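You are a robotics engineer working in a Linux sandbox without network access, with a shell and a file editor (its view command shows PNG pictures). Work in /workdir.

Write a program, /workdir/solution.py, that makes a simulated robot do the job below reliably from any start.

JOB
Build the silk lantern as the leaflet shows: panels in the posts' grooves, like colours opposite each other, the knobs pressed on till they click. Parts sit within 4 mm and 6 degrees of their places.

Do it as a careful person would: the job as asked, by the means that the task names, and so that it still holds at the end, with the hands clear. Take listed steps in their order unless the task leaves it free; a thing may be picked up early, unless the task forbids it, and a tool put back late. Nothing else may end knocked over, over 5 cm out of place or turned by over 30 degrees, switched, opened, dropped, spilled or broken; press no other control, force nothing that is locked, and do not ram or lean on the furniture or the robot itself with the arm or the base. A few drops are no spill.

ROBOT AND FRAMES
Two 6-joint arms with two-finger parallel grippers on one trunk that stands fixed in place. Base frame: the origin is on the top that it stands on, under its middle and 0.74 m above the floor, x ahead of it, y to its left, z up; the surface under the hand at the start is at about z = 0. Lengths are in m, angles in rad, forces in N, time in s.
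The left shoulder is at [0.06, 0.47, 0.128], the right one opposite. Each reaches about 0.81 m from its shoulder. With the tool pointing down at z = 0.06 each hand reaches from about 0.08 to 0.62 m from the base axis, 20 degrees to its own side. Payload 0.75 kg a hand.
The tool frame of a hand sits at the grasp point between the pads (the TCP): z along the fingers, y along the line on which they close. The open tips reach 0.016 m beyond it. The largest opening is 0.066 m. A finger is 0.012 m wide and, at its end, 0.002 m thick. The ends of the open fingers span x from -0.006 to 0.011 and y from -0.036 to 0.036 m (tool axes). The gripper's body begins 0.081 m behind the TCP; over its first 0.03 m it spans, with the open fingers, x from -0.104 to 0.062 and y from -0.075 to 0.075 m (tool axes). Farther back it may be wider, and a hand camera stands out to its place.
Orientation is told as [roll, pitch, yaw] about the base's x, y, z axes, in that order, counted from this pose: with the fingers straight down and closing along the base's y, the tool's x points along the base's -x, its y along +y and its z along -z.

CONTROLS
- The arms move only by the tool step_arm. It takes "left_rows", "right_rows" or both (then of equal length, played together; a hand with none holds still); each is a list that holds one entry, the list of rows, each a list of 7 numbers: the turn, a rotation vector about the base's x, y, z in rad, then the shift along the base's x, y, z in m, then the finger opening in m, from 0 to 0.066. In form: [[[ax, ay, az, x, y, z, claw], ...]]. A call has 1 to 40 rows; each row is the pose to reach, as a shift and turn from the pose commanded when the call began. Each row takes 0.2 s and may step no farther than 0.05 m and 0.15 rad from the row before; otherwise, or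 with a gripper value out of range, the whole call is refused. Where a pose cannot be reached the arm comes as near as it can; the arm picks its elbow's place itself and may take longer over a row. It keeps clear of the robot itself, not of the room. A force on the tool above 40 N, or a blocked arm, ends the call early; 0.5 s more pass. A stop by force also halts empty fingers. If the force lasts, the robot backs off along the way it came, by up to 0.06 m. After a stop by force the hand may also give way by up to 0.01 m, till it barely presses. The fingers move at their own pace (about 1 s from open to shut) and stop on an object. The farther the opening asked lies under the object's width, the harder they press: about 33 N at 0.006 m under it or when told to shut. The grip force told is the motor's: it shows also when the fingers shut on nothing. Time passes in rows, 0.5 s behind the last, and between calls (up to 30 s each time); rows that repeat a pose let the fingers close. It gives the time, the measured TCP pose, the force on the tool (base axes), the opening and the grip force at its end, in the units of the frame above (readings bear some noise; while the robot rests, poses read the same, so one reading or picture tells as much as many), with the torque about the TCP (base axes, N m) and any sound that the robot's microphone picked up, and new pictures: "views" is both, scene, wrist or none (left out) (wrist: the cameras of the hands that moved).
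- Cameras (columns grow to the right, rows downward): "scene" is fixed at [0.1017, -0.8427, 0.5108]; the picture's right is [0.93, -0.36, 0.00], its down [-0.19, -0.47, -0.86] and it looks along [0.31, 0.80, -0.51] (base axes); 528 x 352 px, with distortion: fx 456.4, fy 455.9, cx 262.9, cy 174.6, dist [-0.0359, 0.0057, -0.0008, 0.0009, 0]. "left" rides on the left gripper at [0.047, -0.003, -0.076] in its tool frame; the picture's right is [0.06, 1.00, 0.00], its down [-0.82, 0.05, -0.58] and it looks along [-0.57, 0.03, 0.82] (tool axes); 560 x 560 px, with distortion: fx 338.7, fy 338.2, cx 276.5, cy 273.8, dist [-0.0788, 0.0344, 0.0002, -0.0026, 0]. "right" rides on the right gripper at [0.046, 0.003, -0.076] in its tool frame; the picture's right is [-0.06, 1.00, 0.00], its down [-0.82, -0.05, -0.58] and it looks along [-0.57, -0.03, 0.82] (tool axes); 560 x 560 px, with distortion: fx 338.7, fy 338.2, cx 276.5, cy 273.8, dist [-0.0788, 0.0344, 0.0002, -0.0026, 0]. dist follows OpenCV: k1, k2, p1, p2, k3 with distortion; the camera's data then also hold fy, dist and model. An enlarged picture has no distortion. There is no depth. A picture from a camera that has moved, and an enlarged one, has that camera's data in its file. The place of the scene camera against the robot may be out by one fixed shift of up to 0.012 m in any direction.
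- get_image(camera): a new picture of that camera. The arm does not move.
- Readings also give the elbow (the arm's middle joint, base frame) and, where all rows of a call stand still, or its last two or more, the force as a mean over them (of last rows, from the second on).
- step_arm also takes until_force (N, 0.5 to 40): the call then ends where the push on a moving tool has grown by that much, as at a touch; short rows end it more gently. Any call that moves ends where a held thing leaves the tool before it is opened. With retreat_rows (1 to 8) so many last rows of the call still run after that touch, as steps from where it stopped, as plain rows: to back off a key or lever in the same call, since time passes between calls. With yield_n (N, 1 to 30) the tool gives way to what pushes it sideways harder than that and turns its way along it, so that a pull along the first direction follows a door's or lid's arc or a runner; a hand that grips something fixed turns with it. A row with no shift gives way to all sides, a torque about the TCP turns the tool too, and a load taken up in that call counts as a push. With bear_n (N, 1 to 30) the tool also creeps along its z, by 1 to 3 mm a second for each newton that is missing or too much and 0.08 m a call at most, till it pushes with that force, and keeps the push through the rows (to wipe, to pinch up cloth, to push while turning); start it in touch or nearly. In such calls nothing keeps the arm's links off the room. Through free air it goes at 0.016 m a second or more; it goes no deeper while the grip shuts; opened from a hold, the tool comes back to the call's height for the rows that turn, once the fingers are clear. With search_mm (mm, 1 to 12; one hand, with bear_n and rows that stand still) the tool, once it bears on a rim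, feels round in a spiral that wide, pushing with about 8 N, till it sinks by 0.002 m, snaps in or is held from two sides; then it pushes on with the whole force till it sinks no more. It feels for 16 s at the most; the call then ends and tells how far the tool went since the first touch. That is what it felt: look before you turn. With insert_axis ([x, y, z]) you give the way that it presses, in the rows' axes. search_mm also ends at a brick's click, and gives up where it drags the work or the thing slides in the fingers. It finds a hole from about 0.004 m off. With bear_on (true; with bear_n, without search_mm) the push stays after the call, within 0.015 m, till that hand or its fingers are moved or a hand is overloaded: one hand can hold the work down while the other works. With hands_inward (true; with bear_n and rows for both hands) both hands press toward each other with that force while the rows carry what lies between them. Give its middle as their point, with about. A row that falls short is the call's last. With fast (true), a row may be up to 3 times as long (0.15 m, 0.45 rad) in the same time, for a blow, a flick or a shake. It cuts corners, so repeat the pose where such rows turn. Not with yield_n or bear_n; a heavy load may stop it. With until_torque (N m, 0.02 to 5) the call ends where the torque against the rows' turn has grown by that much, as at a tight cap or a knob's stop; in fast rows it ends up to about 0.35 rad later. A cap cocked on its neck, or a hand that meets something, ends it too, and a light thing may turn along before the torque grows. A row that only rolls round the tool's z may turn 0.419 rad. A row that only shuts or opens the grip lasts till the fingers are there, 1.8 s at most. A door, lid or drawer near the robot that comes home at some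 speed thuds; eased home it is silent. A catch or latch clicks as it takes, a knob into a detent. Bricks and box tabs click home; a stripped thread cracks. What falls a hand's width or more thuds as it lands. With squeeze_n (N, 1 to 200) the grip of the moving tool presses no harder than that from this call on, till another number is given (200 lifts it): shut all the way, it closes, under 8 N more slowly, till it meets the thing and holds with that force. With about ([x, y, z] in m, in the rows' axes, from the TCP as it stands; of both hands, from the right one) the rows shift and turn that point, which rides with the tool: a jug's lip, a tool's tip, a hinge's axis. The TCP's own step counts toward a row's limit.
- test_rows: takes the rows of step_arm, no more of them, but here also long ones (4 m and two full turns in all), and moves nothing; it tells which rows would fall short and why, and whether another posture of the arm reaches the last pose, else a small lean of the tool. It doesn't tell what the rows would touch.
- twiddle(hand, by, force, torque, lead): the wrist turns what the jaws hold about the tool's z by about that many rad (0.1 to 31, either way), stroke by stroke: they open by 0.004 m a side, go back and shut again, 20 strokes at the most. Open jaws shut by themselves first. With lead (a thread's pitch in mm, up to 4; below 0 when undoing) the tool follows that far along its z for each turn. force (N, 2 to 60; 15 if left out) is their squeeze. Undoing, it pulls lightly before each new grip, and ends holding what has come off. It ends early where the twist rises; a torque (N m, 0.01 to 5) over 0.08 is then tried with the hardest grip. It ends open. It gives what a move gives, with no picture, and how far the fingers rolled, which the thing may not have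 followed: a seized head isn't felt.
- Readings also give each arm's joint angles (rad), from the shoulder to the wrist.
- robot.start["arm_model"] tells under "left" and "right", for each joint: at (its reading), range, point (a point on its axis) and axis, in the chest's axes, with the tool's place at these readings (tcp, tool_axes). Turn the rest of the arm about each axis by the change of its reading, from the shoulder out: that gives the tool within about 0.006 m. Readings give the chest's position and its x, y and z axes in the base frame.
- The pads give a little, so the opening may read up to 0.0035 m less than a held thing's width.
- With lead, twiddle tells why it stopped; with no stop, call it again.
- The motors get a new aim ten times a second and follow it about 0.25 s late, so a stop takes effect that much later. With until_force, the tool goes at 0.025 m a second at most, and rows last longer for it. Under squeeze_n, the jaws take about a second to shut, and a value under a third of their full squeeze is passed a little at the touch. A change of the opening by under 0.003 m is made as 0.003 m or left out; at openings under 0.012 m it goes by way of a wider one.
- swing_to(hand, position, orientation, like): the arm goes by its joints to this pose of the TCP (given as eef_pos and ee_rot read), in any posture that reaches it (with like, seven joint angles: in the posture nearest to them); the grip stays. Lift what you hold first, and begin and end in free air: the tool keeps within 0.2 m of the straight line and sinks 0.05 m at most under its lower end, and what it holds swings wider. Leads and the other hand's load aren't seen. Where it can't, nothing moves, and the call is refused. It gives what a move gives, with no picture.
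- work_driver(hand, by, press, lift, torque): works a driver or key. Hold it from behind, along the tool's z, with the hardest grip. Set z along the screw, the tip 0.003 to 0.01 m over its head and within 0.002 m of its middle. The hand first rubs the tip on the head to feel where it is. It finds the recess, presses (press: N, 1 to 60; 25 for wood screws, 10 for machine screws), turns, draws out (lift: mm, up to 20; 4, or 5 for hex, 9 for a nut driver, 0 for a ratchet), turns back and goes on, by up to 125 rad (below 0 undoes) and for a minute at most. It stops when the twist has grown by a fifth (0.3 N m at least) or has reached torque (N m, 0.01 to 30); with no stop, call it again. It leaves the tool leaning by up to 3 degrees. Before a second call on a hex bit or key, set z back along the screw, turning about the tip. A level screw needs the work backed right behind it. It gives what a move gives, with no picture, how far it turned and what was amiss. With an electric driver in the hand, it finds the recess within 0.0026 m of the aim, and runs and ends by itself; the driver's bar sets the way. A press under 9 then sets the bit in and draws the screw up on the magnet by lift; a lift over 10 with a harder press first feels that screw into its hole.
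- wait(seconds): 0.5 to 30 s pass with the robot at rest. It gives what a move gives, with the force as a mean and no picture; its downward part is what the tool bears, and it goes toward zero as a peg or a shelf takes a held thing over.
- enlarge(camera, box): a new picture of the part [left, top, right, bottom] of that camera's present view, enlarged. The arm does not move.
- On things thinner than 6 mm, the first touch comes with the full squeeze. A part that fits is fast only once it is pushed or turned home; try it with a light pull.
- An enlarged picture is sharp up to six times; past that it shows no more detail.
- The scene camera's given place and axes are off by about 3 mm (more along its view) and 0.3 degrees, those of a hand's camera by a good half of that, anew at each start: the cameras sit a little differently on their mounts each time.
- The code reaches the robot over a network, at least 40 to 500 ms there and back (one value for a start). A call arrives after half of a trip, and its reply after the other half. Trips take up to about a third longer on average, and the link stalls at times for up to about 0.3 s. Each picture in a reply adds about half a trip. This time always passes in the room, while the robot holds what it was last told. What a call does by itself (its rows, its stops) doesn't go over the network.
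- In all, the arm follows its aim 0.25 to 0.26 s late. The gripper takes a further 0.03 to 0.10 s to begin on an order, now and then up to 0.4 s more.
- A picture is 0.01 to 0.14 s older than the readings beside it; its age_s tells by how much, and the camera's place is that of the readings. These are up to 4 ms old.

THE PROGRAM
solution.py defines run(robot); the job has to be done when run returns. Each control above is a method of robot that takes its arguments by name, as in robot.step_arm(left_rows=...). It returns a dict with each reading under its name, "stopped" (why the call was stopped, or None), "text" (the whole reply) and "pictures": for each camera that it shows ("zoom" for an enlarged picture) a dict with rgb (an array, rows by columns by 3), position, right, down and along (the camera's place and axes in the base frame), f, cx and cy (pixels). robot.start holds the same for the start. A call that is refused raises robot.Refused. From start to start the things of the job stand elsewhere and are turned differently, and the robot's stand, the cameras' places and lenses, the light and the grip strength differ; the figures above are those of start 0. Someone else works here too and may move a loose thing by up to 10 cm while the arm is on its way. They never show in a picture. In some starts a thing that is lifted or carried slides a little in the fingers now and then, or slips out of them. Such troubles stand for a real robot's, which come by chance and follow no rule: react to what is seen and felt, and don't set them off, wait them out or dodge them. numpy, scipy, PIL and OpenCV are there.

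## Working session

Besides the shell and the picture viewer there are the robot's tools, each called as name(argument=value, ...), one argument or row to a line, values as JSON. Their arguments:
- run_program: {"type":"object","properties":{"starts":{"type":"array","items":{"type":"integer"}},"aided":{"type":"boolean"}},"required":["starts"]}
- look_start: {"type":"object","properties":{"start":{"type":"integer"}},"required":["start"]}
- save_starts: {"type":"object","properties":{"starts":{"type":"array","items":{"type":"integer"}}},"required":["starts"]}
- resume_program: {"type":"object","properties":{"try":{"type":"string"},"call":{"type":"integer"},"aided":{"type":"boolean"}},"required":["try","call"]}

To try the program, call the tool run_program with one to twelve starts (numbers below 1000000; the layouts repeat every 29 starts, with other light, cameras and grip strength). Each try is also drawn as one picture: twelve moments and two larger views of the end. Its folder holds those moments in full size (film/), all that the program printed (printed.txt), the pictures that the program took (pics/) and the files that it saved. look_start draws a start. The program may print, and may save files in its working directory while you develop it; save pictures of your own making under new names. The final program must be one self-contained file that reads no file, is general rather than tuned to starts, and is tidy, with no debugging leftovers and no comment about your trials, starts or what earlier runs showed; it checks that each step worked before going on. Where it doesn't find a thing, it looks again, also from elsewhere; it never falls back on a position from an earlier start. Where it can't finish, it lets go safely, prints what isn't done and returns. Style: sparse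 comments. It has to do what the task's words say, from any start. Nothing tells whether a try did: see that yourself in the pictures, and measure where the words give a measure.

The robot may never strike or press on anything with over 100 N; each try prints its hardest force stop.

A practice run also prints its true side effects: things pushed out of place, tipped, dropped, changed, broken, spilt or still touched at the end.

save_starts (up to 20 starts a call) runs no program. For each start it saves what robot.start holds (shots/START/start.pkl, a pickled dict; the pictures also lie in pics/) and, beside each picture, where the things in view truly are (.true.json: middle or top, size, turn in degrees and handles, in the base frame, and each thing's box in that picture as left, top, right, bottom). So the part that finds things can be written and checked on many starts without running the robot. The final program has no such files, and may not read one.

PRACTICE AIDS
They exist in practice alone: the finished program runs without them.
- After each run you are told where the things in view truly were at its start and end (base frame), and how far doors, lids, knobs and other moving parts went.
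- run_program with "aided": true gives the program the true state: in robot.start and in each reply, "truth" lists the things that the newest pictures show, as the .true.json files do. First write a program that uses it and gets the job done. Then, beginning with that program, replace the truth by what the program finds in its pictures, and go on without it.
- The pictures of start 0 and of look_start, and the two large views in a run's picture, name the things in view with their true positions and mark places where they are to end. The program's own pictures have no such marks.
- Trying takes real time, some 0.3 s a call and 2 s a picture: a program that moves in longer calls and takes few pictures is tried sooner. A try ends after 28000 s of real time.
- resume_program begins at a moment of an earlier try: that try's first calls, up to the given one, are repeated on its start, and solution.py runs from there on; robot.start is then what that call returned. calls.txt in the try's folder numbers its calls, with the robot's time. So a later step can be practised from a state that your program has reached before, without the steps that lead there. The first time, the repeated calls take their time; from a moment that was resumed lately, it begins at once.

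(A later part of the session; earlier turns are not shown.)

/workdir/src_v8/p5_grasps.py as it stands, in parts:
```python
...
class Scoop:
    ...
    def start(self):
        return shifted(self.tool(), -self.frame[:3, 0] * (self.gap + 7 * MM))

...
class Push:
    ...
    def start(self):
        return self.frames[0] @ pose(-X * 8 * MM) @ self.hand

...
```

```bash
cd /workdir && sed -n 60,358p src/p4_scene.py
```

```text
    return max(-gap.min(), np.where(beyond, gap[:, None], FAR).min(0).max())


class Scene:
    """Finds the parts and keeps track of them."""

    def __init__(self, robot):
        self.robot, self.world = robot, World()
        self.right, self.left = Arm(robot, self.world, 'right'), Arm(robot, self.world, 'left')
        self.shapes = {'base': base_shape(), 'candle': candle_shape(), 'post': post_shape(), 'frame': frame_shape(),
                       'knob': knob_shape(), **{colour: panel_shape(colour) for colour in (PINK, TEAL, SILK)}}
        self.shapes['plain post'] = post_shape(())
        self.shapes['holder'] = compound([(self.shapes['plain post'], T) for T in IN_HOLDER])
        self.parts, self.views, self.base = [], [], None
        self.leaflet = Node(self.world, 'leaflet', None, pose())
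        for name, low, high in (('unseen', (100, -650, 0), (800, 800, 172)), ('back', (560, -650, 0), (900, 800, 265)),
                                ('other work', (150, 290, 0), (800, 800, 60)), ('other stand', (450, 270, 0), (800, 800, 170)),
                                ('other leaflet', (560, 250, 0), (800, 800, 270)), ('pole', (-150, -45, 0), (42, 45, 600))):
            self.world.keep_out[name] = plain_shape(low, high, BLACK), pose()
        for arm in (self.right, self.left):
            self.world.keep_out[arm.side] = foot_shape(), pose(arm.chain.shoulder)

    def all(self, name):
        return [part for part in self.parts if part.name == name]

    def add(self, name, T, sigma=ON_TABLE, kind=None, parent=None):
        self.parts.append(Node(self.world, name, parent, T, sigma, self.shapes[kind or name]))
        return self.parts[-1]

    def refit(self, views, parts):
        """Fits parts to earlier views, one after the other."""
        found = []
        for view in views:
            tool, now = view.camera.parent, view.camera.parent.q
            self.world.joints_moved(tool, view.q)
            found += fit(self.world, [view], parts).values()
            self.world.joints_moved(tool, now)
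        return np.array(found)

    def take_in(self, view):
        """Uses one more view of the survey; the base is the first thing to be looked for."""
        self.views.append(view)
        if self.base is None:
            score, T = Plan([view]).search(pattern([(self.shapes['base'], pose())], [0.027]), TURNED, 1)[0]
            if score < 0.75:
                return
            self.base = self.add('base', T, spread((0.01, 0.01, 4), (25, 25, 0.05)))
            self.refit(self.views[::-1], [self.base])
        else:
            fit(self.world, [view], self.parts)

    def missing(self):
        return [name for name, count in COUNTS.items() if len(self.all(name)) < count]

    def find_parts(self, panels, strictness=1.0):
        """Looks through the views so far for what is still missing."""
        plan = Plan(self.views)
        score, T = plan.search(leaflet_pattern(), np.arange(-24, 25, 3) * DEG, 1)[0]
        if score > 0.5:
            self.leaflet.T, self.leaflet.shape = T, leaflet_shape()
            self.world.keep_out.pop('back', None)
            plan.bar(self.leaflet.shape, T)
        for name, least, heights, yaws in (('frame', 0.6, [0.009], TURNED), ('candle', 0.42, [0.025, 0.046, 0.056], [0]),
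                                           ('knob', 0.5, [0.018], [0]), ('holder', 0.42, [0.09, 0.135, 0.156], TURNED)):
            for score, T in plan.search(pattern([(self.shapes[name], pose())], heights), yaws, 6, 0.02):
                if score > least * strictness and name in self.missing() and self.vacant(T, 0.02):
                    self.add(name, T)
        if panels and not self.all('panel'):
            self.find_panels(plan)
        self.parts.sort(key=lambda part: -part.shape.radius)
        self.refit(self.views, self.parts)

    def vacant(self, T, room):
        return all(norm((part.pose() - T)[:2, 3]) > room for part in self.parts)

    def find_panels(self, plan):
        parts = [(self.shapes[SILK], pose(Z * STAND_FLOOR))]
        cuts = pattern(parts, [0.07, 0.1, 0.118], WOOD) + pattern(parts, [0.1], SILK)
        first = plan.search(cuts, HALF, 1)[0][1]
        row = [(score, T) for score, T in plan.search(cuts, yaw_of(first) + np.arange(-2, 3, 2) * DEG, 12, 0.028)
               if score > 0.25 and abs((inv(first) @ T)[0, 3]) < 0.015 and norm((T - first)[:2, 3]) < 0.16][:4]
        offsets = np.sort([(inv(first) @ T)[:3, 3] for _, T in row], axis=0)
        if len(row) < 4 or np.abs(np.diff(offsets[:, 1]) - 0.046).max() > 0.014:
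            return
        T = first @ pose((np.median(offsets[:, 0]), offsets[:, 1].mean(), 0))
        rack = Node(self.world, 'rack', None, T, ON_TABLE, plain_shape((-58, -90, 0), (58, 90, 28), PINE))
        panels = [self.add('panel', pose((0, y, STAND_FLOOR)), IN_STAND['panel'], SILK, rack)
                  for y in offsets[:, 1] - offsets[:, 1].mean()]
        saved, results = self.world.snapshot(), []
        for swing in (0, -5, 5, -10, 10):
            self.world.restore(saved)
            rack.T = T @ pose(R=rot_z(swing * DEG))
            shares, marks = self.refit(self.views[::-1], panels).T
            results.append((shares @ marks / (marks.sum() + 1), self.world.snapshot()))
            if results[-1][0] > 0.7:
                break
        say('rack', [result[0] for result in results])
        self.world.restore(max(results, key=lambda result: result[0])[1])
        pinkness = np.array([self.pinkness(panel) for panel in panels])
        say('pinkness', pinkness)
        for panel, value in zip(panels, pinkness):
            panel.shape = self.shapes[PINK if value > np.median(pinkness) else TEAL]
        if np.diff(np.sort(pinkness))[1] < 0.25:
            self.parts = [part for part in self.parts if part not in panels]
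            for node in (rack, *panels):
                node.shape = None

    def pinkness(self, panel):
        sums = {}
        for colour in (PINK, TEAL):
            panel.shape = self.shapes[colour]
            sums[colour] = np.array([colour_match(self.world, view, panel) for view in self.views])
        return np.average(sums[PINK][:, 0] - sums[TEAL][:, 0], weights=sums[PINK][:, 1] + 1)

    def track(self, views, parts, doubts, about=None, good=1.55, by_colour=True):
        """Fits parts, with ever wider doubt about the first, until they fit well.

        Gives how well (up to 2), or None if they are out of sight.
        """
        world, results = self.world, []
        saved = world.snapshot()
        for sigma in doubts:
            world.restore(saved)
            world.doubt(parts[0], sigma, about)
            shares, marks = self.refit(views, parts).T
            colours, areas = np.array([colour_match(world, view, parts[0]) for view in views]).T
            seen = marks.sum() > 5 and areas.sum() > 60
            score = shares @ marks / (marks.sum() + 0.1)
            score += colours @ areas / (areas.sum() + 1) if by_colour else score
            results.append((seen * score - 0.04 * len(results), seen, world.snapshot()))
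            say('   track', parts[0].name, shares, marks.astype(int), colours, areas.astype(int))
            if results[-1][0] > good or not results[0][1]:
                break
        score, seen, state = max(results, key=lambda result: result[0])
        world.restore(state if score > 1.0 else saved)
        return score if seen else None

    def peek(self, arm, target, distance, way=-Z, within=45 * DEG, ignore=(), floor=0.07):
        """Takes the camera to where it sees the target, and gives its view; None if there is no such place."""
        if not arm.held:
            arm.claw = WIDE
        q = arm.viewpoint(np.array(target), distance, way, within, floor, ignore)
        if q is None:
            return None
        arm.travel(q)
        return arm.look()

    def park(self, arm):
        q = arm.chain.solve(pose(arm.chain.shoulder + (0.24, 0, 0.17), TOOL_DOWN))
        if norm(q - arm.q) > 0.05:
            arm.travel(q)

    def survey(self):
        right, left = self.right, self.left
        for arm in (left, right):
            arm.resume()
            arm.rise(max(0.005, 0.26 - arm.pose()[2, 3]))
        self.park(left)
        for jitter in (0, 0.05, 0.08):
            for arm in (right, left):
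                for number, target in enumerate(SWEEP[arm.side]):
                    view = self.peek(arm, np.r_[target + RNG.normal(size=2) * jitter, 0.03], 0.4)
                    if view:
                        if number < 2 and not jitter:
                            fit(self.world, [view], arm.fingers)
                        self.take_in(view)
                self.park(arm)
                self.find_parts(panels=arm is left)
            if not self.missing():
                break
        else:
            self.find_parts(True, 0.6)
        if self.missing():
            raise Trouble('not found: ' + ', '.join(self.missing()))
        del self.world.keep_out['unseen']
        holder = self.all('holder')[0]
        turns = self.find_grooves(holder, IN_HOLDER, self.views)
        self.parts.remove(holder)
        holder.shape = plain_shape((-50, -50, 0), (50, 50, 28), PINE)
        for T, turn in zip(IN_HOLDER, turns):
            self.add('post', T @ turn, IN_STAND['post'], parent=holder)

    def find_grooves(self, body, posts, earlier=()):
        """Looks from near at the posts that stand at these poses in a body. Gives the quarter turn of each."""
        right, middle, views = self.right, body.pose()[:3, 3], []
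        ways = [body.pose()[:3, :3] @ unit(c) for c in CORNERS]
        for way in sorted(ways, key=lambda way: way @ (right.chain.shoulder - middle)):
            view = self.peek(right, middle + Z * 0.1, 0.24, unit(way * 0.6 - Z), 20 * DEG, [body])
            if view:
                self.track([view], [body], [ON_TABLE * 0.5, ON_TABLE * 2])
                views.append(view)
            turns, sure = zip(*(groove_turn(self.world, [*views, *earlier], body.pose() @ T) for T in posts))
            if all(sure) and len(views) > 1:
                break
        return turns

    # ------------------------------------------------------------ lost things

    def circle(self, thing, middle, radius, count, distance, floor):
        """Views of points round a middle, each looking inward."""
        views = []
        for angle in RNG.uniform(0, 7) + np.arange(count) * 2 * np.pi / count:
            outward = rot_z(angle)[:, 0]
            target = np.clip(middle + radius * outward, (0.1, -0.52, 0.01), (0.56, 0.2, 0.17))
            arm, other = (self.left, self.right) if target[1] > 0 and not self.left.held else (self.right, self.left)
            self.park(other)
            own = [part for part in self.parts if part.within(thing)]
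            view = self.peek(arm, target, distance, -Z - 0.5 * outward, 50 * DEG, own, floor)
            if view:
                fit(self.world, [view], [part for part in self.parts if not part.within(thing.parent or thing)
                                         and part.shape.radius > 0.04 and not isinstance(part.parent, ToolNode)])
                views.append(view)
        return views

    def seek(self, thing, homes):
        """Looks in ever wider circles for a thing that has fallen or was moved. homes are (parent, pose) to try first."""
        near, views = apply(thing.pose(), thing.shape.middle) * (1, 1, 0) + Z * 0.03, []
        for radius, count in ((0.05, 3), (0.14, 4), (0.25, 6), (0.36, 8)):
            views += self.circle(thing, near, radius, count, 0.32, 0.15)
            if not views:
                continue
            for closer in range(4):
                sure = self.recognise(thing, homes, views)
                if closer and sure > 1.4 - 0.15 * closer:
                    self.park(self.left)
                    return
                if sure < 0.4 or closer == 3:
                    break
                views += self.circle(thing, apply(thing.pose(), thing.shape.middle), 0, 2, 0.17 + thing.shape.radius, 0.07)
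            score = None if thing is self.base else self.track(views[-count:], [self.base], [NUDGED * 5])
            if score is not None and score < 1.05:
                self.seek(self.base, [])
        raise Defeat('cannot find the ' + thing.name)

    def evidence(self, node, views):
        bodies = [body for body in self.world.bodies() if body.shape.stuff[0] != BLACK]
        shape = compound([(body.shape, inv(node.pose()) @ body.pose()) for body in bodies
                          if body.within(node) and body.shape.stuff[0] != PINE])
        return Evidence(views, [body for body in bodies if not (body.within(node) or body.within(self.left.tool))], shape)

    def choose(self, node, trials, evidence, views, freely=0):
        """Puts a node at the best of the trials (parent, pose, doubt, favour). Gives how sure that is; over 1 will do.

        The best so far is then tried again freely, so many times.
        """
        world, saved = self.world, self.world.snapshot()
        others = world.things(but=[part for part in world.bodies() if part.within(node)])
        best = -9, 0, saved, None
        for trial in trials + [None] * freely:
            parent, T, sigma, favour = trial or (None, best[3], spread(9, 0.15 * node.shape.radius / MM), 0)
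            if T is None:
                break
            world.restore(saved)
            world.place(node, parent, T, np.zeros(6))
            if evidence.scores(node.pose()[None])[0] < 0.08:
                continue
            middle = apply(node.pose(), node.shape.middle)
            clearest = sorted(views, key=lambda view: -evidence.worth(view, middle))[:4]
            own = [part for part in self.parts if part.within(node)]
            edges = self.track(clearest, own, [sigma], node.level(), by_colour=False) or 0
            colours = evidence.scores(node.pose()[None])[0]
            if not parent and norm(middle[:2] - self.base.pose()[:2, 3]) > 0.025:
                favour -= 20 * np.clip(unrest(node.shape, node.pose(), others) - 4 * MM, 0, 0.012)
            say('   guess', node.name, favour, edges, colours, apply(node.pose(), node.shape.middle) * 1000, node.pose()[:3, 2])
            if colours + 0.5 * edges + favour > best[0]:
                best = colours + 0.5 * edges + favour, min(colours / 0.3, edges / 1.1), world.snapshot(), node.pose()
        world.restore(best[2])
        return best[1]

    def recognise(self, thing, homes, views):
        """Puts a lost thing, and the stand that it is in, where they fit the views best. Gives how sure that is."""
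        stand, sure = thing if thing is self.base else thing.parent, 0
        if stand:
            evidence = self.evidence(stand, views)
            trials = [(None, T, ON_TABLE * 1.5, 0) for T in evidence.search(stand.T[:3, :3], 40 * DEG)]
            sure = self.choose(stand, [(None, stand.T, NUDGED, 0.15), *trials], evidence, views)
        if thing is not stand:
            if thing.name == 'post':
                thing.shape = self.shapes['plain post']
            evidence = self.evidence(thing, views)
            rests, small = evidence.search(np.eye(3)), thing.name == 'knob'
            if small:
                rests += evidence.search(rot_y(np.pi))
            if thing.name in LYING:
                lying = LYING[thing.name]
                rests += [T @ inv(lying) @ pose(R=rot_z(angle * DEG)) @ lying for T in evidence.search(lying[:3, :3])
                          for angle in range(0, 360, 45 if small else 90)]
            trials = [(parent, T, spread((tilt, tilt, 1), (tilt, tilt, tilt)), 0.1 + 0.1 * bool(parent) - 0.02 * tilt)
                      for parent, T in homes for tilt in (0.7, 3)]
            resting = spread((3, 3, 20), (3, 3, 0.7)) if small else spread((0.01, 0.01, 6), (4, 4, 0.05))
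            trials += [(None, T, resting, 0.1) for T in rests]
            trials += [(None, T, spread(6, 4), 0) for T in [thing.pose(), *evidence.search()]]
            sure = self.choose(thing, trials, evidence, views, 4)
            if thing.name == 'post' and thing.parent:
                thing.shape = self.shapes['post']
            if thing.name in ('panel', 'frame') and thing.pose()[2, 2] < 0:
                self.world.place(thing, None, thing.pose() @ pose(2 * thing.shape.middle, rot_y(np.pi)), spread(1, 1))
        say('note', 'found', thing.name, sure, apply(thing.pose(), thing.shape.middle) * 1000, tilt_of(thing.pose()) / DEG)
        return sure
```

```bash
cd /workdir && sed -n 38,240p src/p3_arm.py
```

```text
class Arm:
    """Moves one arm by joint angles, leading each joint by as much as weight and friction hold it back."""

    STICK = np.array([2.8, 6.9, 4.8, 3.6, 3.5, 2.8]) * 1e-3
    DROOP = np.array([0, 20.0, 7.5, 8.5, 7.0, 0]) * 1e-3

    def __init__(self, robot, world, side):
        self.robot, self.world, self.side = robot, world, side
        self.chain = Chain(robot.start, side)
        self.command, self.in_step = read_pose(robot.start, side), False
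        self.q = self.chain.solve(self.command)
        stand = Node(world, 'stand', None, pose(), spread(0.3, 2.5))
        self.tool = ToolNode(world, side, stand, self.chain, self.q)
        mount = inv(self.command) @ picture_pose(robot.start['pictures'][side])
        self.camera = Node(world, 'camera', self.tool, mount, spread(0.2, (1.8, 1.8, 3)))
        self.camera.table = []
        self.fingers = [Node(world, 'finger', self.tool, pose(), shape=finger_shape(s)) for s in (-1, 1)]
        self.palm = Node(world, 'palm', self.tool, pose(), shape=palm_shape())
        self.links = [Node(world, 'link', None, pose(), shape=plain_shape((-42, -45, -45), (42, 45, 300), BLACK)) for _ in 'ab']
        self.learned, self.way = np.zeros((2, 6)), np.zeros(6)
        self.claw, self.held, self.sounds, self.balks = WIDE, None, '', []
        self.note(robot.start)

    def note(self, reply):
        self.reply = reply
        self.sounds += reply.get('heard') or ''
        q = self.chain.solve(read_pose(reply, self.side))
        self.world.joints_moved(self.tool, q)
        self.stand_at(q, reply[self.side + '_opening'])

    def stand_at(self, q, opening):
        self.q = self.tool.q = q
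        self.opening = opening
        for sign, finger in zip((-1, 1), self.fingers):
            finger.T = pose(Y * sign * (opening + 1.5 * MM * (self.claw == 0)) / 2)
        for link, T in zip(self.links, self.link_poses(q)):
            link.T = T

    @contextlib.contextmanager
    def imagine(self, q, opening):
        before = self.q, self.opening
        self.stand_at(q, opening)
        try:
            yield
        finally:
            self.stand_at(*before)

    def link_poses(self, q):
        _, axes, points = self.chain.links(q)
        along = unit(points[2:4] - points[1:3])
        return [pose(p, np.c_[np.cross(axes[1], z), axes[1], z]) for p, z in zip(points[1:3], along)]

    def pose(self):
        return self.tool.pose()

    def force(self):
        return np.array(self.reply[self.side + '_ft_force'])

    def pads(self):
        """The middle of the pads, as a pose in the held part."""
        return inv(self.held.T) @ pose(Z * 6 * MM)

    def lead(self, q, way):
        droop = np.r_[0, self.tool.loads(q), 0] * self.DROOP
        learned = self.learned.mean(0) + way * (self.learned[1] - self.learned[0]) / 2
        return way * (self.STICK + 0.32 * np.abs(droop)) - droop + learned

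    def resume(self):
        """Sets the commanded pose anew, since it is unknown at the start and after a stop."""
        T = self.chain.forward(self.q + self.lead(self.q, 0))
        angles = Rotation.from_matrix(T[:3, :3] @ TOOL_DOWN.T).as_euler('xyz')
        try:
            self.note(self.robot.swing_to(hand=self.side, position=T[:3, 3].tolist(), orientation=angles.tolist(),
                                          like=list(self.reply[self.side + '_joint angles'])))
        except self.robot.Refused:
            return
        self.command, self.in_step = T, not self.reply['stopped']

    def send(self, commands, **options):
        """Plays commanded joint angles, a row each. False if the call was stopped."""
        commands = self.spaced(commands)
        for first in range(0, len(commands), 40):
            poses = [self.chain.forward(q) for q in commands[first:first + 40]]
            back = self.command[:3, :3].T
            rows = [np.r_[turn_of(T[:3, :3] @ back), T[:3, 3] - self.command[:3, 3], self.claw].tolist() for T in poses]
            self.note(self.robot.step_arm(**{self.side + '_rows': [rows]}, **options))
            self.command = poses[-1]
            if 'would meet the robot' in self.reply['text']:
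                self.balks.append(self.q)
            cut_short = self.reply['stopped'] or 'out of reach' in self.reply['text']
            if cut_short:
                self.command, self.in_step = read_pose(self.reply, self.side), False
            self.check_grip()
            if cut_short:
                return False
        return True

    def check_grip(self):
        if self.held and (self.reply['stopped'] or self.reply[self.side + '_grip_force'] < 6):
            self.note(self.robot.wait(seconds=1.5))
        if self.held and self.opening < 1.5 * MM:
            part, self.held = self.held, None
            fall = apply(part.pose(), part.shape.cloud)[:, 2].min()
            self.world.place(part, None, shifted(part.pose(), -Z * fall), np.zeros(6))
            raise Astray(part, 'slipped out of the hand')

    def spaced(self, commands):
        """Adds rows wherever one would step too far."""
        out, last = [], self.chain.solve(self.command)
        for q in commands:
            A, B = self.chain.forward(last), self.chain.forward(q)
            count = max(norm(B[:3, 3] - A[:3, 3]) / 0.042, norm(turn_of(inv(A) @ B)) / 0.13, np.abs(q - last).max() / 0.13, 1)
            out += list(np.linspace(last, q, int(np.ceil(count)) + 1)[1:])
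            last = q
        return out

    def follow(self, path, step=0.03, learn=0.5, rest=0, **options):
        """Goes through the joint angles of path in rows of at most step (m), easing in and out."""
        if not self.in_step:
            self.resume()
        points = [self.q]
        for q in path:
            A, B = self.chain.forward(points[-1]), self.chain.forward(q)
            count = max(norm(B[:3, 3] - A[:3, 3]) / step, norm(q - points[-1]) / min(0.11, 8 * step), 1)
            leg = np.linspace(points[-1], q, int(np.ceil(count)) + 1)
            if step > 0.012 and np.abs(leg[1] - leg[0]).max() > 0.02 and len(path) < 8:
                leg = np.r_[leg[:1], [0.6 * leg[0] + 0.4 * leg[1]], leg[1:-1], q + np.outer((0.45, 0.15, 0), leg[-2] - q)]
            points += list(leg[1:])
        way, commands = self.way, []
        for before, q in zip(points, points[1:]):
            way = np.clip(way + (q - before) / 0.8e-3, -1, 1)
            commands.append(q + self.lead(q, way))
        self.way = way
        arrived = self.send(commands + commands[-1:] * rest, **options)
        if arrived and self.in_step:
            miss = learn * np.clip(points[-1] - self.q, -0.012, 0.012) * np.abs(way)
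            self.learned = np.clip(self.learned + miss * np.where(np.array([way < 0, way > 0]), 1, 0.3), -0.02, 0.02)
        return arrived

    def grip(self, claw, squeeze=200):
        if not self.in_step:
            self.resume()
        self.claw = claw
        self.note(self.robot.step_arm(**{self.side + '_rows': [[[0, 0, 0, 0, 0, 0, claw]] * 2]}, squeeze_n=squeeze))

    def straight(self, T, step=0.012, **options):
        """Moves the tool along a straight line, as far as it reaches."""
        A = self.pose()
        for share in (1, 0.8, 0.6, 0.4, 0.2):
            path = self.line(A, blend(A, T, share), -0.03)
            if path is not None:
                return self.follow(path[1:], step, **options) and share == 1
        return False

    def rise(self, height, step=0.012):
        return self.straight(shifted(self.pose(), Z * height), step, learn=0)

    def glide(self, poses):
        """Goes through poses just above the table in short moves, keeping to their height."""
        lift = 0
        for A, B in zip(poses, poses[1:]):
            for share in np.linspace(0, 1, int(norm((A - B)[:3, 3]) / 0.012) + 2)[1:]:
                T = blend(A, B, share)
                arrived = self.straight(shifted(T, Z * lift), 0.005, learn=0.3)
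                lift += 0.7 * MM * (not arrived or self.force()[2] > 10) - 0.5 * np.clip((self.pose() - T)[2, 3], -2 * MM, 2 * MM)
                say('  glide', (self.pose() - T)[:3, 3] / MM, lift / MM, self.force())

    def settle(self, T, points, within, tries=8, above=Z):
        """Comes down on the pose T until these points of the tool are near their places, seen from above.

        Each joint arrives the way that it will go on. It sticks and jumps, so this takes a few tries.
        """
        for count in range(tries):
            q = self.tool.joints_for(T)
            if self.chain.room(q) < -0.03:
                raise Trouble('a place is out of reach of the %s arm' % self.side)
            down = q - self.tool.joints_for(shifted(T, above * 4 * MM))
            back = q - np.sign(down) * np.maximum(np.abs(down), 0.005)
            self.follow([back, back, q], step=0.0015, learn=0.6 if count == 0 else 0.3)
            miss = norm(np.cross(apply(self.pose(), points) - apply(T, points), above)).max()
            if miss < within * (1 + 0.12 * count):
                break
        return miss

    def look(self):
        self.view = View(self.robot.get_image(camera=self.side)['pictures'][self.side], self.camera).balance(self.world)
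        return self.view

    def zoom(self, points, least=110):
        """An enlarged picture round these points, or None if they are out of view."""
        seen = apply(inv(self.camera.pose()), points)
        pixels = self.view.pixels(seen)
        pixels = pixels[self.view.inside(pixels, 0) & (seen[:, 2] > 0)]
        if not len(pixels):
            return None
        size = np.clip(np.ptp(pixels, axis=0).max() + 30, least, self.view.size.min())
        corner = np.clip((pixels.min(0) + pixels.max(0) - size) / 2, 0, self.view.size - size)
        box = [int(v) for v in (*corner, *(corner + size))]
        view = View(self.robot.enlarge(camera=self.side, box=box)['pictures']['zoom'], self.camera)
        return view.balance(self.world)

    # ------------------------------------------------------------ free paths
```

```bash
cd /workdir && cat > solution.py <<'EOF'
def run(robot):
    for k in ('right_eef_pos', 'right_ee_rot', 'right_opening', 'right_ft_force', 'right_grip_force'):
        print(k, robot.start[k])
    print(robot.start['text'][:600])
    robot.get_image(camera='right')
    robot.get_image(camera='scene')
    robot.enlarge(camera='scene', box=[200, 20, 500, 320])
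EOF
grep -n "STAND_FLOOR\b" src/p1_core.py | head; grep -n "^IN_HOLDER\|^IN_STAND" src/*.py
```

```text
180:STAND_FLOOR = 8 * MM
src/p4_scene.py:8:IN_STAND = {'post': spread((0.3, 0.3, 1), (0.6, 0.6, 0.2)), 'panel': spread((1.8, 0.2, 0.3), (0.7, 2.5, 0.2))}
src/p4_scene.py:9:IN_HOLDER = [pose(c * 0.03 / PITCH + Z * STAND_FLOOR) for c in CORNERS]
```

resume_program(
  try="064_start190",
  call=73,
)

```text
start 190: the program ran to its end; ended at 136 s after 3 calls; force stops 0; side effects: lantern post0 is still touched; picture: runs/065_start190/film.png
truly, at the start (base frame, m): lantern base middle [0.184, -0.209, 0.015], turned -78.0 degrees; battery candle middle [0.4, -0.289, 0.033], turned 144.0 degrees; grooved post middle [0.405, -0.411, 0.088], turned -85.0 degrees; grooved post middle [0.41, -0.471, 0.088], turned 5.0 degrees; grooved post middle [0.47, -0.466, 0.088], turned -85.0 degrees; grooved post middle [0.465, -0.406, 0.088], turned -175.0 degrees; pink silk panel middle [0.431, 0.14, 0.065], turned -13.0 degrees; teal silk panel middle [0.422, 0.099, 0.065], turned -13.0 degrees; pink silk panel middle [0.4, 0.005, 0.065], turned -13.0 degrees; teal silk panel middle [0.411, 0.055, 0.065], turned -13.0 degrees; lantern frame middle [0.25, 0.066, 0.006], turned -179.0 degrees; brass knob middle [0.522, -0.421, 0.013], turned -12.0 degrees; brass knob middle [0.508, -0.273, 0.013], turned -153.0 degrees; brass knob middle [0.344, -0.114, 0.013], turned 158.0 degrees; brass knob middle [0.307, -0.47, 0.013], turned 106.0 degrees; poppy stem middle [0.5, 0.357, 0.075], turned -90.0 degrees
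truly, at the end (base frame, m): lantern base middle [0.184, -0.209, 0.015], turned -78.0 degrees; battery candle middle [0.184, -0.208, 0.041], turned 170.0 degrees; grooved post middle [0.404, -0.41, 0.101], turned -85.0 degrees; grooved post middle [0.41, -0.471, 0.088], turned 5.0 degrees; grooved post middle [0.47, -0.466, 0.088], turned -85.0 degrees; grooved post middle [0.465, -0.406, 0.088], turned -175.0 degrees; pink silk panel middle [0.431, 0.14, 0.065], turned -13.0 degrees; teal silk panel middle [0.422, 0.099, 0.065], turned -13.0 degrees; pink silk panel middle [0.4, 0.005, 0.065], turned -13.0 degrees; teal silk panel middle [0.411, 0.055, 0.065], turned -13.0 degrees; lantern frame middle [0.25, 0.066, 0.006], turned -179.0 degrees; brass knob middle [0.522, -0.421, 0.013], turned -12.0 degrees; brass knob middle [0.508, -0.273, 0.013], turned -153.0 degrees; brass knob middle [0.344, -0.114, 0.013], turned 158.0 degrees; brass knob middle [0.307, -0.47, 0.013], turned 106.0 degrees; post holder middle [0.437, -0.439, 0.014], turned -85.0 degrees
right_eef_pos [0.4085, -0.4102, 0.1685]
right_ee_rot [0.0, 0.029, 0.113]
right_opening 0.0191
right_ft_force [0.4, 1.3, -1.7]
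right_grip_force 29.3
clock: 135.4
left_eef_pos: [0.2971, 0.471, 0.2994]
left_ee_rot: [0.004, 0.005, 0.002]
left_ft_force: [-0.2, -0.1, 0.7]
left_moment: [0.01, 0.0, -0.01]
left_opening: 0.0659
left_grip_force: 0.0
left_joint angles: [-0.002, -0.372, 0.0, 1.707, -0.003, 1.812, -0.002]
left_elbow: [0.006, 0.47, 0.4289]
right_eef_pos: [0.4085, -0.4102, 0.1685]
right_ee_rot: [0.0, 0.029, 0.113]
right_ft_force: [0.4, 1.3, -1.7]
right_moment: [-0.02, -0.1, 0.02]
right_opening: 0.0191
right_grip_force: 29.3
right_joint angles: [0.169, 0.019, 0.0, 1.749, 0.002, 1.403, 0.056]
right_elbow: [0.124, -0.4589, 0.4271]
right joi
```

```bash
cd /workdir && cp final_v8.py solution.py && ls runs | tail -2 && ls runs/$(ls runs | tail -1)/pics | tail; cat runs/$(ls runs | tail -1)/printed.txt
```

```text
064_start193
065_start190
093_right.json
093_right.png
094_scene.json
094_scene.png
095_zoom.json
095_zoom.png
right_eef_pos [0.4085, -0.4102, 0.1685]
right_ee_rot [0.0, 0.029, 0.113]
right_opening 0.0191
right_ft_force [0.4, 1.3, -1.7]
right_grip_force 29.3
clock: 135.4
left_eef_pos: [0.2971, 0.471, 0.2994]
left_ee_rot: [0.004, 0.005, 0.002]
left_ft_force: [-0.2, -0.1, 0.7]
left_moment: [0.01, 0.0, -0.01]
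left_opening: 0.0659
left_grip_force: 0.0
left_joint angles: [-0.002, -0.372, 0.0, 1.707, -0.003, 1.812, -0.002]
left_elbow: [0.006, 0.47, 0.4289]
right_eef_pos: [0.4085, -0.4102, 0.1685]
right_ee_rot: [0.0, 0.029, 0.113]
right_ft_force: [0.4, 1.3, -1.7]
right_moment: [-0.02, -0.1, 0.02]
right_opening: 0.0191
right_grip_force: 29.3
right_joint angles: [0.169, 0.019, 0.0, 1.749, 0.002, 1.403, 0.056]
right_elbow: [0.124, -0.4589, 0.4271]
right joi
```

```bash
cd /workdir && rm -f v/a.png && python mont.py v/a.png 3 560 runs/064_start190/pics/086_right.png runs/065_start190/pics/093_right.png runs/065_start190/pics/095_zoom.png; sed -n 28,110p src/p5_grasps.py
```

```text
def grasp(point, yaw, lean, overlap):
    """The tool's pose in a part, with the fingertips overlap beyond the point. Lengths in mm.

    At yaw 0 the camera is on the part's -x side; a lean above 0 tips the hand away from that side.
    """
    R = rot_z(yaw) @ rot_y(lean * DEG) @ TOOL_DOWN
    return pose((rot_z(yaw) @ point - R @ (2.5, 0, 16 - overlap)) * MM, R)


def grasps(name):
    """The ways to hold a part for seating it, each with a cost."""
    turns = {'post': 4}.get(name, KINDS[name].turns)
    for k, lean in itertools.product(range(turns), (0, -8, 8, -15, 15, -23, 23, -32, 32, -42, 42, -52, 52)):
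        yaw, cost, steep = 2 * np.pi * k / turns, (lean / 20) ** 2, abs(lean) > 40
        if name == 'candle':
            yield grasp((0, 0, 39), yaw, lean, 9), 0.5 * cost
        elif name == 'post':
            yield grasp((0, 0, 123), yaw, lean, 6 if steep else 12), cost
        elif name == 'knob':
            yield grasp((0, 0, 18), yaw, lean, 5 if steep else 7), 0.5 * cost + 0.5 * (lean > 0)  # leaning so hides the neck
        elif name == 'panel':
            if abs(lean) <= 15:
                yield grasp((-33 if lean > 10 else -27, 0, 109.5), yaw, lean, 11), cost * 2
        else:
            for side, (x, extra) in itertools.product((-54, 54), ((-22, 0), (-5, 0.5))):
                yield grasp((x, side, 7), yaw, lean, 4.5), cost + extra


def cross_grasps(name):
    """The ways to take a part that lies on its side, from above."""
    heights = {'post': (68, 40, 100, 15, 123), 'candle': (24, 38, 10), 'knob': (17,)}[name]
    yaws = np.arange(0, 360, 90 if name == 'post' else 30)
    for yaw, lean, z in itertools.product(yaws, (90, 70, 110, -90, -70, -110, 135, -135), heights):
        yield grasp((0, 0, z), yaw * DEG, lean, 5), (abs(lean) / 20 - 4.5) ** 2 + abs(z - heights[0]) / 50


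def head_grasps():
    """The ways to take a knob that stands on its head."""
    for yaw, lean in itertools.product(range(0, 360, 30), (150, -150, 160, -160)):
        yield grasp((0, 0, 17), yaw * DEG, lean, 4), abs(lean) / 100


def side_grasps():
    """The ways to hold a panel by a side bar, which leave its top to the other hand."""
    for yaw, sign, lean, z in itertools.product((0, np.pi), (-1, 1), (35, 45, 55, 65, 78), (55, 75)):
        yield grasp((43.5 * sign, 0, z), yaw, lean * sign, 14), 0.1 * (z < 70)


def corner_grasps():
    for yaw, sign, lean in itertools.product((0, np.pi), (-1, 1), (0, 12, 25, 40)):
        yield grasp((39 * sign, 0, 105), yaw, lean * sign, 12), 0.3


def rim_grasps():
    """The ways to take a panel anywhere on its rim, also with the jaws askew to its faces."""
    for yaw, k, along, swing, askew in itertools.product((0, np.pi), range(4), (-0.8, -0.4, 0, 0.4, 0.8), (0, -30, 30, -55, 55),
                                                         (0, -15, 15, -28, 28, -41, 41)):
        if abs(swing) < 40 or swing * along > 40:
            point = rot_y(k * np.pi / 2) @ (along * (43.5, 52.5)[k % 2], 0, (52.5, 43.5)[k % 2]) + (0, 0, 57)
            G = grasp(point, yaw, 90 * k + swing, 8) @ pose(Z * 0.01, rot_x(askew * DEG)) @ pose((0, -askew * 0.07 * MM, -0.01))
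            yield G, (askew / 28) ** 2 + 0.5 * (swing / 55) ** 2 + 0.3 * along ** 2


def squared(G):
    """A grasp on a panel as it is once the pads lie on its faces."""
    y, z = Y * np.sign(G[1, 1]), unit(G[:3, 2] * (1, 0, 1))
    return pose(apply(G, Z * 0.01) * (1, 0, 1) - z * 0.01, np.c_[np.cross(y, z), y, z])


class Seat:
    """A place in the lantern. It follows the posts that it hangs on."""

    def __init__(self, base, name, T, posts=()):
        self.base, self.name, self.T, self.posts = base, name, T, posts
        self.part = self.opposite = None
        self.turns = [pose(R=rot_z(a)) for a in np.linspace(0, 2 * np.pi, KINDS[name].turns, endpoint=False)]

    def supports(self):
        return [seat.part for seat in self.posts]

    def pose(self, depth=0.0):
```

View /workdir/v/a.png

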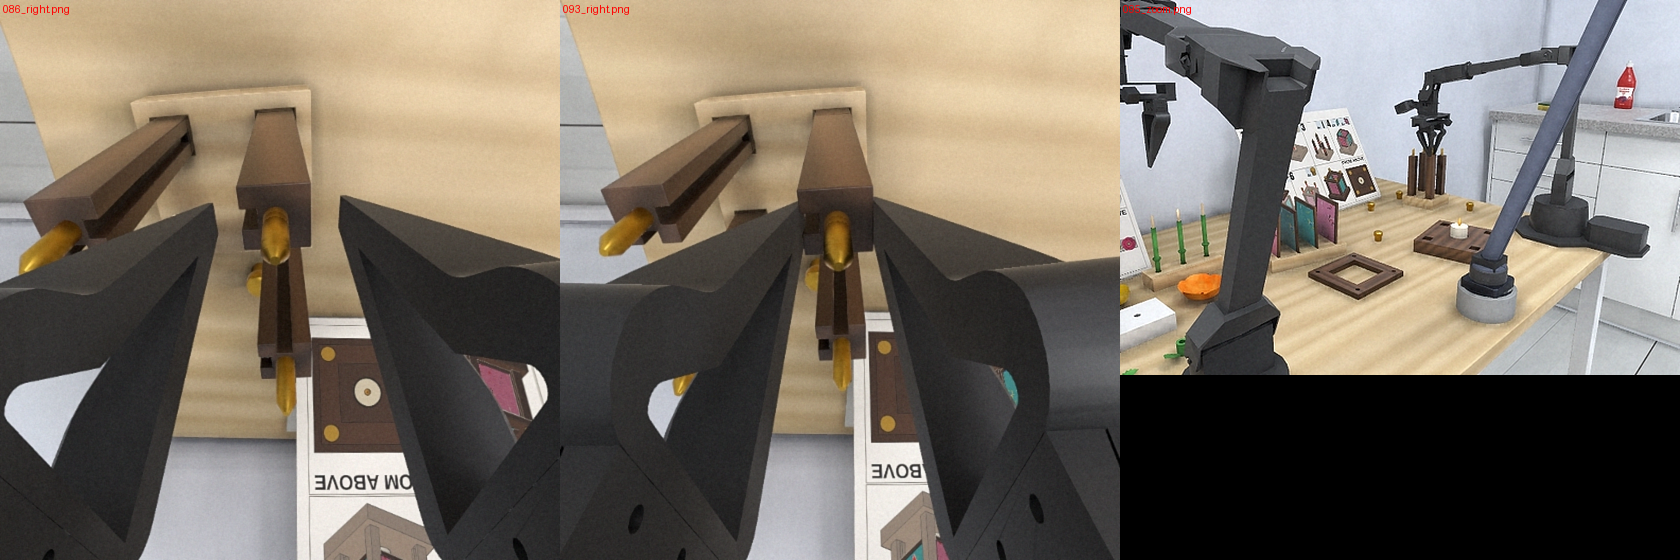

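```bash
cd /workdir && grep -n "class World" -A112 src/p1_core.py; cat mk.sh; sed -n 262,345p src/p3_arm.py
```

```text
cd /workdir && cat src/p*.py devlog.py > solution.py
if [ -n "$1" ]; then echo "SCEN='$1'" >> solution.py; cat scen.py >> solution.py; fi
python -c "import solution"
        return np.hstack(tables)

    def clearance(self, *arguments, **options):
        return self.clearances(*arguments, **options).min(1)

    def route(self, goal, margin=0.022):
        """A joint path to the goal that keeps clear of things, and of the table where it can."""
        ends = np.array([self.q, goal])
        for floor in (0.07, 0.03, 0.0):
            if (self.clearance(ends, floor=floor) >= np.minimum(self.clearance(ends), margin)).all():
                break
        end_gaps = self.clearances(ends, floor=floor) - 1.5 * MM

        def free(a, b):
            qs = np.linspace(a, b, int(norm(a - b) / 0.035) + 2)
            away = np.maximum(norm(qs[:, None] - ends) - 0.15, 0)
            need = np.minimum((end_gaps + 0.04 * away[..., None]).min(1), margin)
            return all((self.clearances(qs[k::4], floor=floor) >= need[k::4]).all() for k in (2, 0, 1, 3) if k < len(qs))

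        for extra in (0.015, 0):
            end_gaps = np.minimum(end_gaps, end_gaps.min(1, keepdims=True) + extra)
            path = list(ends) if free(*ends) else self.detour(ends, free)
            if path:
                return (self.lowered(path, free) if self.held else path)[1:]
        raise Trouble('no free way for the %s arm' % self.side)

    def detour(self, ends, free):
        trees = [[[q]] for q in ends]
        for count in range(450):
            mine, other = trees[count % 2], trees[1 - count % 2]
            if count < 40 or RNG.random() < 0.3:
                T = self.chain.forward(mine[RNG.integers(len(mine))][-1])
                q = self.chain.solve(shifted(T, RNG.normal(size=3) * 0.03 + Z * RNG.uniform(0, 0.15)))
            else:
                q = ends[0] + RNG.random() * (ends[1] - ends[0]) + RNG.normal(size=6) * 0.4
            q = np.clip(q, self.chain.low + 0.06, self.chain.high - 0.06)
            branch = min(mine, key=lambda path: norm(path[-1] - q))
            q = branch[-1] + (q - branch[-1]) * min(1, 0.6 / (norm(q - branch[-1]) + 1e-9))
            if not free(branch[-1], q):
                continue
            mine.append(branch + [q])
            rest = min(other, key=lambda path: norm(path[-1] - q))
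            if free(q, rest[-1]):
                path = (mine[-1] + rest[::-1])[::1 if count % 2 == 0 else -1]
                short = path[:1]
                while len(path) > 1:
                    k = next(k for k in range(len(path) - 1, 0, -1) if k == 1 or free(path[0], path[k]))
                    path = path[k:]
                    short.append(path[0])
                return short
        return None

    def lowered(self, path, free):
        """Bends a path so that the load stays low and well inside the table."""
        middle = apply(self.held.T, self.held.shape.middle)

        def risk(a, b):
            points = np.array([apply(self.chain.forward(q), middle) for q in np.linspace(a, b, 6)])
            outside = norm(points[:, :2] - np.clip(points[:, :2], (0.24, -0.35), (0.42, 0.05)))
            danger = 1 + (points[:, 2] / 0.17) ** 3 + (outside / 0.07) ** 2
            return (norm(np.diff(points, axis=0)) + 0.01 * norm(a - b)) @ (danger[1:] + danger[:-1])

        for _ in range(2):
            k = np.argmax(norm(np.diff(path, axis=0)))
            if norm(path[k + 1] - path[k]) > 0.6:
                path.insert(k + 1, (path[k] + path[k + 1]) / 2)
        for k in np.tile(np.arange(1, len(path) - 1), 120):
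            a, q, b = path[k - 1:k + 2]
            size, wobble = RNG.random() ** 2, RNG.normal(size=6) * (0.1, 0.12, 0.12, 0.3, 0.2, 0.3)
            new = q + size * (wobble + ((a + b) / 2 - q) * RNG.random())
            if (self.chain.room(new) > 0.05 and risk(a, new) + risk(new, b) < 0.995 * (risk(a, q) + risk(q, b))
                    and free(a, new) and free(new, b)):
                path[k] = new
        return path

    def travel(self, goal):
        if goal is None:
            raise Trouble('a place is out of reach of the %s arm' % self.side)
        for _ in range(3):
            if self.follow(self.route(goal), learn=0.25):
                return
            self.rise(0.02)
        raise Trouble('the %s arm is held up' % self.side)
```

```bash
cd /workdir && sed -n 500,528p src/p6_job.py; sed -n 114,133p src/p6_job.py; cat sl.sh; cat sm.py | head -40; ls *.py | tr '\n' ' '; grep -h "track post" runs/05[89]_*/printed.txt | head -5; head -c 600 runs/060_start170/printed.txt
```

```text
    # ------------------------------------------------------------ fetching

    def face(self, arm, giver, part):
        """Measures a panel in the other hand by a look at its face."""
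        middle, way = apply(part.pose(), part.shape.middle), part.pose()[:3, 1]
        view = self.peek(arm, middle, 0.25, way * np.sign(way @ (middle - arm.chain.shoulder - 0.3 * Z)), 60 * DEG, [part])
        if view:
            self.track([view], [part], [SLID * k for k in (1, 3, 6)], giver.pads(), 1.65)

    def hand_over(self, giver, taker, part, wanted):
        """One hand holds a panel out, and the other takes it by one of the wanted grasps. Gives that one, or None."""
        self.park(taker)
        meet = meeting(giver, taker, part, wanted)
        if not meet:
            return None
        own, q, G = meet
        say('pass', giver.side, giver.tool.pose_at(q)[:3, 3], own[:3, 2], own[:3, 3], tilt_of(giver.tool.pose_at(q) @ inv(own)) / DEG)
        if not giver.held:
            self.pick(giver, part, own)
        giver.travel(q)
        self.world.doubt(part, SLID * 2, giver.pads())
        if self.setbacks:
            self.face(taker, giver, part)
        self.take(taker, part, G, False)
        giver.held = None
        giver.grip(KINDS['panel'].open)
        giver.straight(giver.pose() @ pose(-Z * 0.06))
        self.park(giver)
        return G
                    if reach.can_take(part, T, 8 if lying else 0.2)]

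    def set_aside(self, part, spots=None, ways=None):
        """Takes a part to a bare spot, with either hand. False if neither can."""
        spots = self.bare_spots(part) if spots is None else spots
        for arm in (self.right, self.left):
            if self.holder(part) not in (arm, None):
                continue
            if arm is self.left:
                self.park(self.right)
            plan = best_plan(arm, part, spots, ways=ways)
            if plan:
                G, spot, turn = plan
                say('note', 'aside', bool(ways), part.name, arm.side, spot.T[:2, 3], G[:3, 2])
                if not arm.held:
                    self.pick(arm, part, G)
                self.set_down(arm, spot.T @ turn)
                self.park(self.left)
                return True
        return False
# usage: sl.sh dir from to [exclude] : say lines between two calls
awk -v a=$2 -v b=$3 '$1>=a && $1<=b' runs/$1/say.txt | grep -v -E "${4:-track base|zoom}" | cut -d' ' -f1,3- | sed 's/\.\([0-9]\)[0-9]/.\1/g; s/-0\.0/0/g; s/0\.0/0/g; s/  */ /g; s/[][]//g' | cut -c1-120
# compact summary of runs: sm.py prefix...
import sys,glob,re
for pre in sys.argv[1:]:
  for d in sorted(glob.glob('runs/%s*'%pre)):
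    try: L=open(d+'/say.txt').read().split('\n')
    except Exception: print(d,'no log'); continue
    out=[]; 
    for l in L:
        w=l.split()
        if len(w)<3: continue
        if w[2]=='plan': out.append(w[3][:2])
        elif w[2]=='pass': out[-1]+='H'
        elif w[2]=='settled': out[-1]+='.'
        elif w[2]=='!!' and 'snap' not in l: out.append('<%s %s>'%(w[0],' '.join(x for x in w[4:] if x!='None')[:32]))
        elif w[2]=='REFUSED': out.append('<%s refused>'%w[0])
        elif w[2]=='note': out.append('<%s %s>'%(w[0],' '.join(w[3:])[:50]))
        elif w[2]=='cpu': out.append('%s/%s'%(w[0],w[1]))
    print(d[5:],' '.join(out))
a1.py a10.py a11.py a2.py a3.py a4.py a5.py a6.py a7.py a8.py a9.py c1.py c2.py c3.py c4.py cal0.py cap.py clean.py d1.py d2.py d3.py d4.py dev.py devlog.py e.py e1.py e2.py e3.py e4.py e5.py e6.py e7.py ed.py ex1.py ex2.py ex3.py exh.py exp1.py f1.py f2.py final_v7.py final_v8.py g1.py g2.py g3.py g4.py g5.py g6.py g7.py g8.py gg.py gr.py gt.py k1.py k2.py k3.py k4.py k5.py k6.py k7.py k8.py kin0.py kn.py lib0.py mem.py mont.py o2.py ov.py pat.py pv.py res.py rk.py rp.py rr.py scen.py scenF.py scenK.py scen_old.py slips.py sm.py sn.py snap.py solution.py st.py su.py su2.py sv.py t1.py t2.py truth.py w1.py x1.py x2.py x3.py Setback: the knob is not in its place
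```

```bash
cd /workdir && grep -n "class World" -A100 src/p2_vision.py | cut -d- -f2- | head -130; cat devlog.py | head -80; cat slips.py; cat rp.py | head -50
```

```text
86:class World:
    def __init__(self):
        self.nodes, self.P, self.keep_out = [], np.zeros((0, 0)), {}

    def grow(self, sigma):
        n = len(self.P)
        self.P = np.pad(self.P, (0, len(sigma)))
        self.P[n:, n:] = np.diag(np.square(sigma))
        return slice(n, len(self.P))

    def place(self, node, parent, T, sigma):
        """Starts afresh with a node at the pose T in this parent."""
        node.parent, node.T = parent, T
        self.P[node.part] = self.P[:, node.part] = 0
        self.P[node.part, node.part] = np.diag(np.square(sigma))

    def doubt(self, node, sigma, about=None):
        """Widens a node's uncertainty; about is the frame of sigma, as a pose in the node."""
        A = np.eye(6) if about is None else adjoint(about)
        self.P[node.part, node.part] += A @ np.diag(np.square(sigma)) @ A.T

    def joints_moved(self, tool, q):
        keep = np.exp(-(np.abs(q - tool.q) / 0.08 + norm(q - tool.q) / 0.3) ** 2)
        play = slice(tool.part.stop - 6, tool.part.stop)
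        self.P[play] *= keep[:, None]
        self.P[:, play] *= keep
        self.P[play, play] += np.diag((1 - keep ** 2) * tool.PLAY ** 2)
        tool.T = np.r_[tool.T[:-6], tool.T[-6:] * keep]
        tool.q = q

    def nudge(self, d):
        for node in self.nodes:
            if d[node.part].any():
                node.nudge(d[node.part])

    def update(self, H, miss, sigma):
        gain = np.linalg.solve(H @ self.P @ H.T + np.diag(np.square(sigma)), H @ self.P).T
        self.nudge(gain @ miss)
        self.P = self.P - gain @ H @ self.P

    def snapshot(self):
        return self.P.copy(), [(node, node.parent, node.T, node.shape) for node in self.nodes]

    def restore(self, saved):
        self.P[:len(saved[0]), :len(saved[0])] = saved[0]
        for node, *values in saved[1]:
            node.parent, node.T, node.shape = values

    def relative(self, node, to):
        """How the state moves a node as seen from another, in that one's axes."""
        return adjoint(inv(to.pose())) @ (node.twists(len(self.P)) - to.twists(len(self.P)))

    def bodies(self):
        return [node for node in self.nodes if node.shape is not None]

    def things(self, but=()):
        """The (shape, pose) of what is not the robot."""
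        return [(body.shape, body.pose()) for body in self.bodies() if body.shape.stuff[0] != BLACK and body not in but]

    def obstacles(self, but=()):
        return self.things(but) + list(self.keep_out.values())


# ---------------------------------------------------------------- pictures

# Lightness, redness and yellowness of log colours, against the table top.
TONE = np.array([[1 / 3, 1 / 3, 1 / 3], [2.5, -2.5, 0], [0, 1.5, -1.5]])
LOOKS = np.array([[0, 0, 0], [-0.65, 0.2, -0.1], [-0.5, 0.3, 1.0], [0.15, -0.2, -0.17], [-0.2, 0.5, 0.7],
                  [-0.35, 0.76, -0.48], [-0.55, -1.25, -0.28], [-1.2, -0.28, -0.3], [0, 0, 0], [-0.4, 0, -0.4], [0, 0, 0]])


def above(value, limit, soft):
    return np.clip((value - limit) / (2 * soft) + 0.5, 0, 1)


def likeness(tones, stuff):
    light, red, yellow = np.moveaxis(tones, -1, 0)
    rosy = red - yellow
    if stuff in (TABLE, PINE):
        return above(0.13, np.abs(rosy), 0.04) * above(yellow, -0.1, 0.04) * above(0.3, yellow, 0.1)
    if stuff == WOOD:
        return above(rosy, 0.12, 0.05) * above(0.75, rosy, 0.1) * above(-0.03, light, 0.05)
    if stuff in (BRASS, FLAME):
        return above(yellow, 0.35, 0.15) * above(0.1, rosy, 0.1) * above(red, -0.5, 0.1)
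    if stuff in (WAX, PAPER):
        glare = np.clip(light, 0, 0.3)  # overexposure bends the hue
        return above(-0.09, yellow, 0.04) * above(light, -0.3, 0.15) * above(0.16 + glare, np.abs(rosy), 0.05)
    if stuff == SILK:
        return np.maximum(likeness(tones, PINK), likeness(tones, TEAL))
    if stuff == PINK:
        return above(rosy, 0.75, 0.15) * above(-0.1, yellow, 0.1)
    if stuff == TEAL:
        return above(-0.6, red, 0.15) * above(0.1, yellow, 0.1)
    return above(-0.5, light, 0.15) * above(0.14, rosy, 0.05) * above(-0.12, yellow, 0.05)


class View:
    def __init__(self, picture, camera):
        self.camera, self.rgb = camera, np.ascontiguousarray(picture['rgb'])
        self.f = np.array([picture['f'], picture.get('fy', picture['f'])], float)
        self.c = np.array([picture['cx'], picture['cy']], float)


import pickle as _pk, traceback as _tb, time as _time, resource as _rs
_st={}
def _f(x):
    if isinstance(x,(float,np.floating)): return '%.2f'%x
    if isinstance(x,(list,tuple,np.ndarray)): return '['+' '.join(_f(y) for y in x)+']'
    return str(x)
def say(*a):
    r=_st.get('r'); print('%d t%.0f '%(r.n,r.clock)+' '.join(_f(x) for x in a),file=r.txt,flush=True) if r else print(*map(_f,a))
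class Log:
    def __init__(s,robot):
        s.r=robot; s.start=robot.start; s.Refused=robot.Refused; s.clock=0; s.n=-1
        s.txt=open('say.txt','w'); s.out=open('log.pkl','wb'); s.add(('start',{},robot.start))
    def add(s,x): s.n+=1; _pk.dump(x,s.out); s.out.flush()
    def __getattr__(s,n):
        f=getattr(s.r,n)
        def g(**kw):
            try: r=f(**kw)
            except s.Refused as e: say('REFUSED',n,str(e)[:200]); s.add((n,kw,{'refused':str(e)})); raise
            s.clock=r.get('clock',s.clock); k=dict(r); k['pictures']={c:dict(p,rgb=cv2.imencode('.png',np.ascontiguousarray(p['rgb']))[1]) for c,p in r.get('pictures',{}).items()}
            s.add((n,kw,k))
            if r.get('stopped') or r.get('heard') or 'out of reach' in r.get('text',''): say('!!',n,r.get('stopped'),r.get('heard'),'OUT OF REACH' if 'out of reach' in r['text'] else '')
            return r
        return g
_run=run
def run(robot):
    r=_st['r']=Log(robot); t0=_time.process_time()
    try: _run(r)
    except Exception: say(_tb.format_exc()); print(_tb.format_exc()[-600:])
    say('cpu',_time.process_time()-t0,_rs.getrusage(0).ru_maxrss//1024)
# lists every slip-out in all logs, with the call's rows
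import sys,glob,pickle,re,numpy as np
def load(d):
    out=[]
    with open(d+'/log.pkl','rb') as f:
        while True:
            try: x=pickle.load(f)
            except Exception: break
            if isinstance(x,list): out+=x
            else: out.append(x)
    return out
for d in sorted(sum((glob.glob('runs/%s*'%a) for a in sys.argv[1:]),[])):
    try: L=load(d)
    except Exception: continue
    for i,(n,kw,r) in enumerate(L):
        s=r.get('stopped')
        if s and 'force' not in s[:60]:
            side='left' if 'left_rows' in kw else 'right'
            rows=np.array(kw.get(side+'_rows',[[[0]*7]])[0])
            print(d[5:],i,'t%.0f'%r['clock'],s[:110],len(rows),np.round(rows[-1],3),'open %.1f'%(L[i-1][2].get(side+'_opening',0)*1000),L[i-1][2].get(side+'_grip_force'))
exec(open('dev.py').read())
import traceback
class End(Exception): pass
class Replay:
    class Refused(Exception): pass
    def __init__(s,d,stop=10**9):
        s.L=load(d); s.i=0; s.stop=stop; s.start=s.L[0][2]
    def __getattr__(s,n):
        def g(**kw):
            if n=='test_rows': raise End('test_rows')
            s.i+=1
            if s.i>=len(s.L) or s.i>s.stop: raise End('end of log %d'%s.i)
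            m,k,r=s.L[s.i]
            if m!=n: raise End('mismatch at %d: %s vs %s'%(s.i,n,m))
            if 'refused' in r: raise s.Refused(r['refused'])
            return dict(r,pictures={c:dec(p) for c,p in r.get('pictures',{}).items()})
        return g
def play(d,stop=10**9):
    global RNG
    RNG=np.random.default_rng(0)
    r=Replay(d,stop); b=Builder(r)
    try: b.build()
    except End as e: print(e)
    except Trouble as e: print('Trouble',e, r.i); b.tb=e.__traceback__
    return b
```

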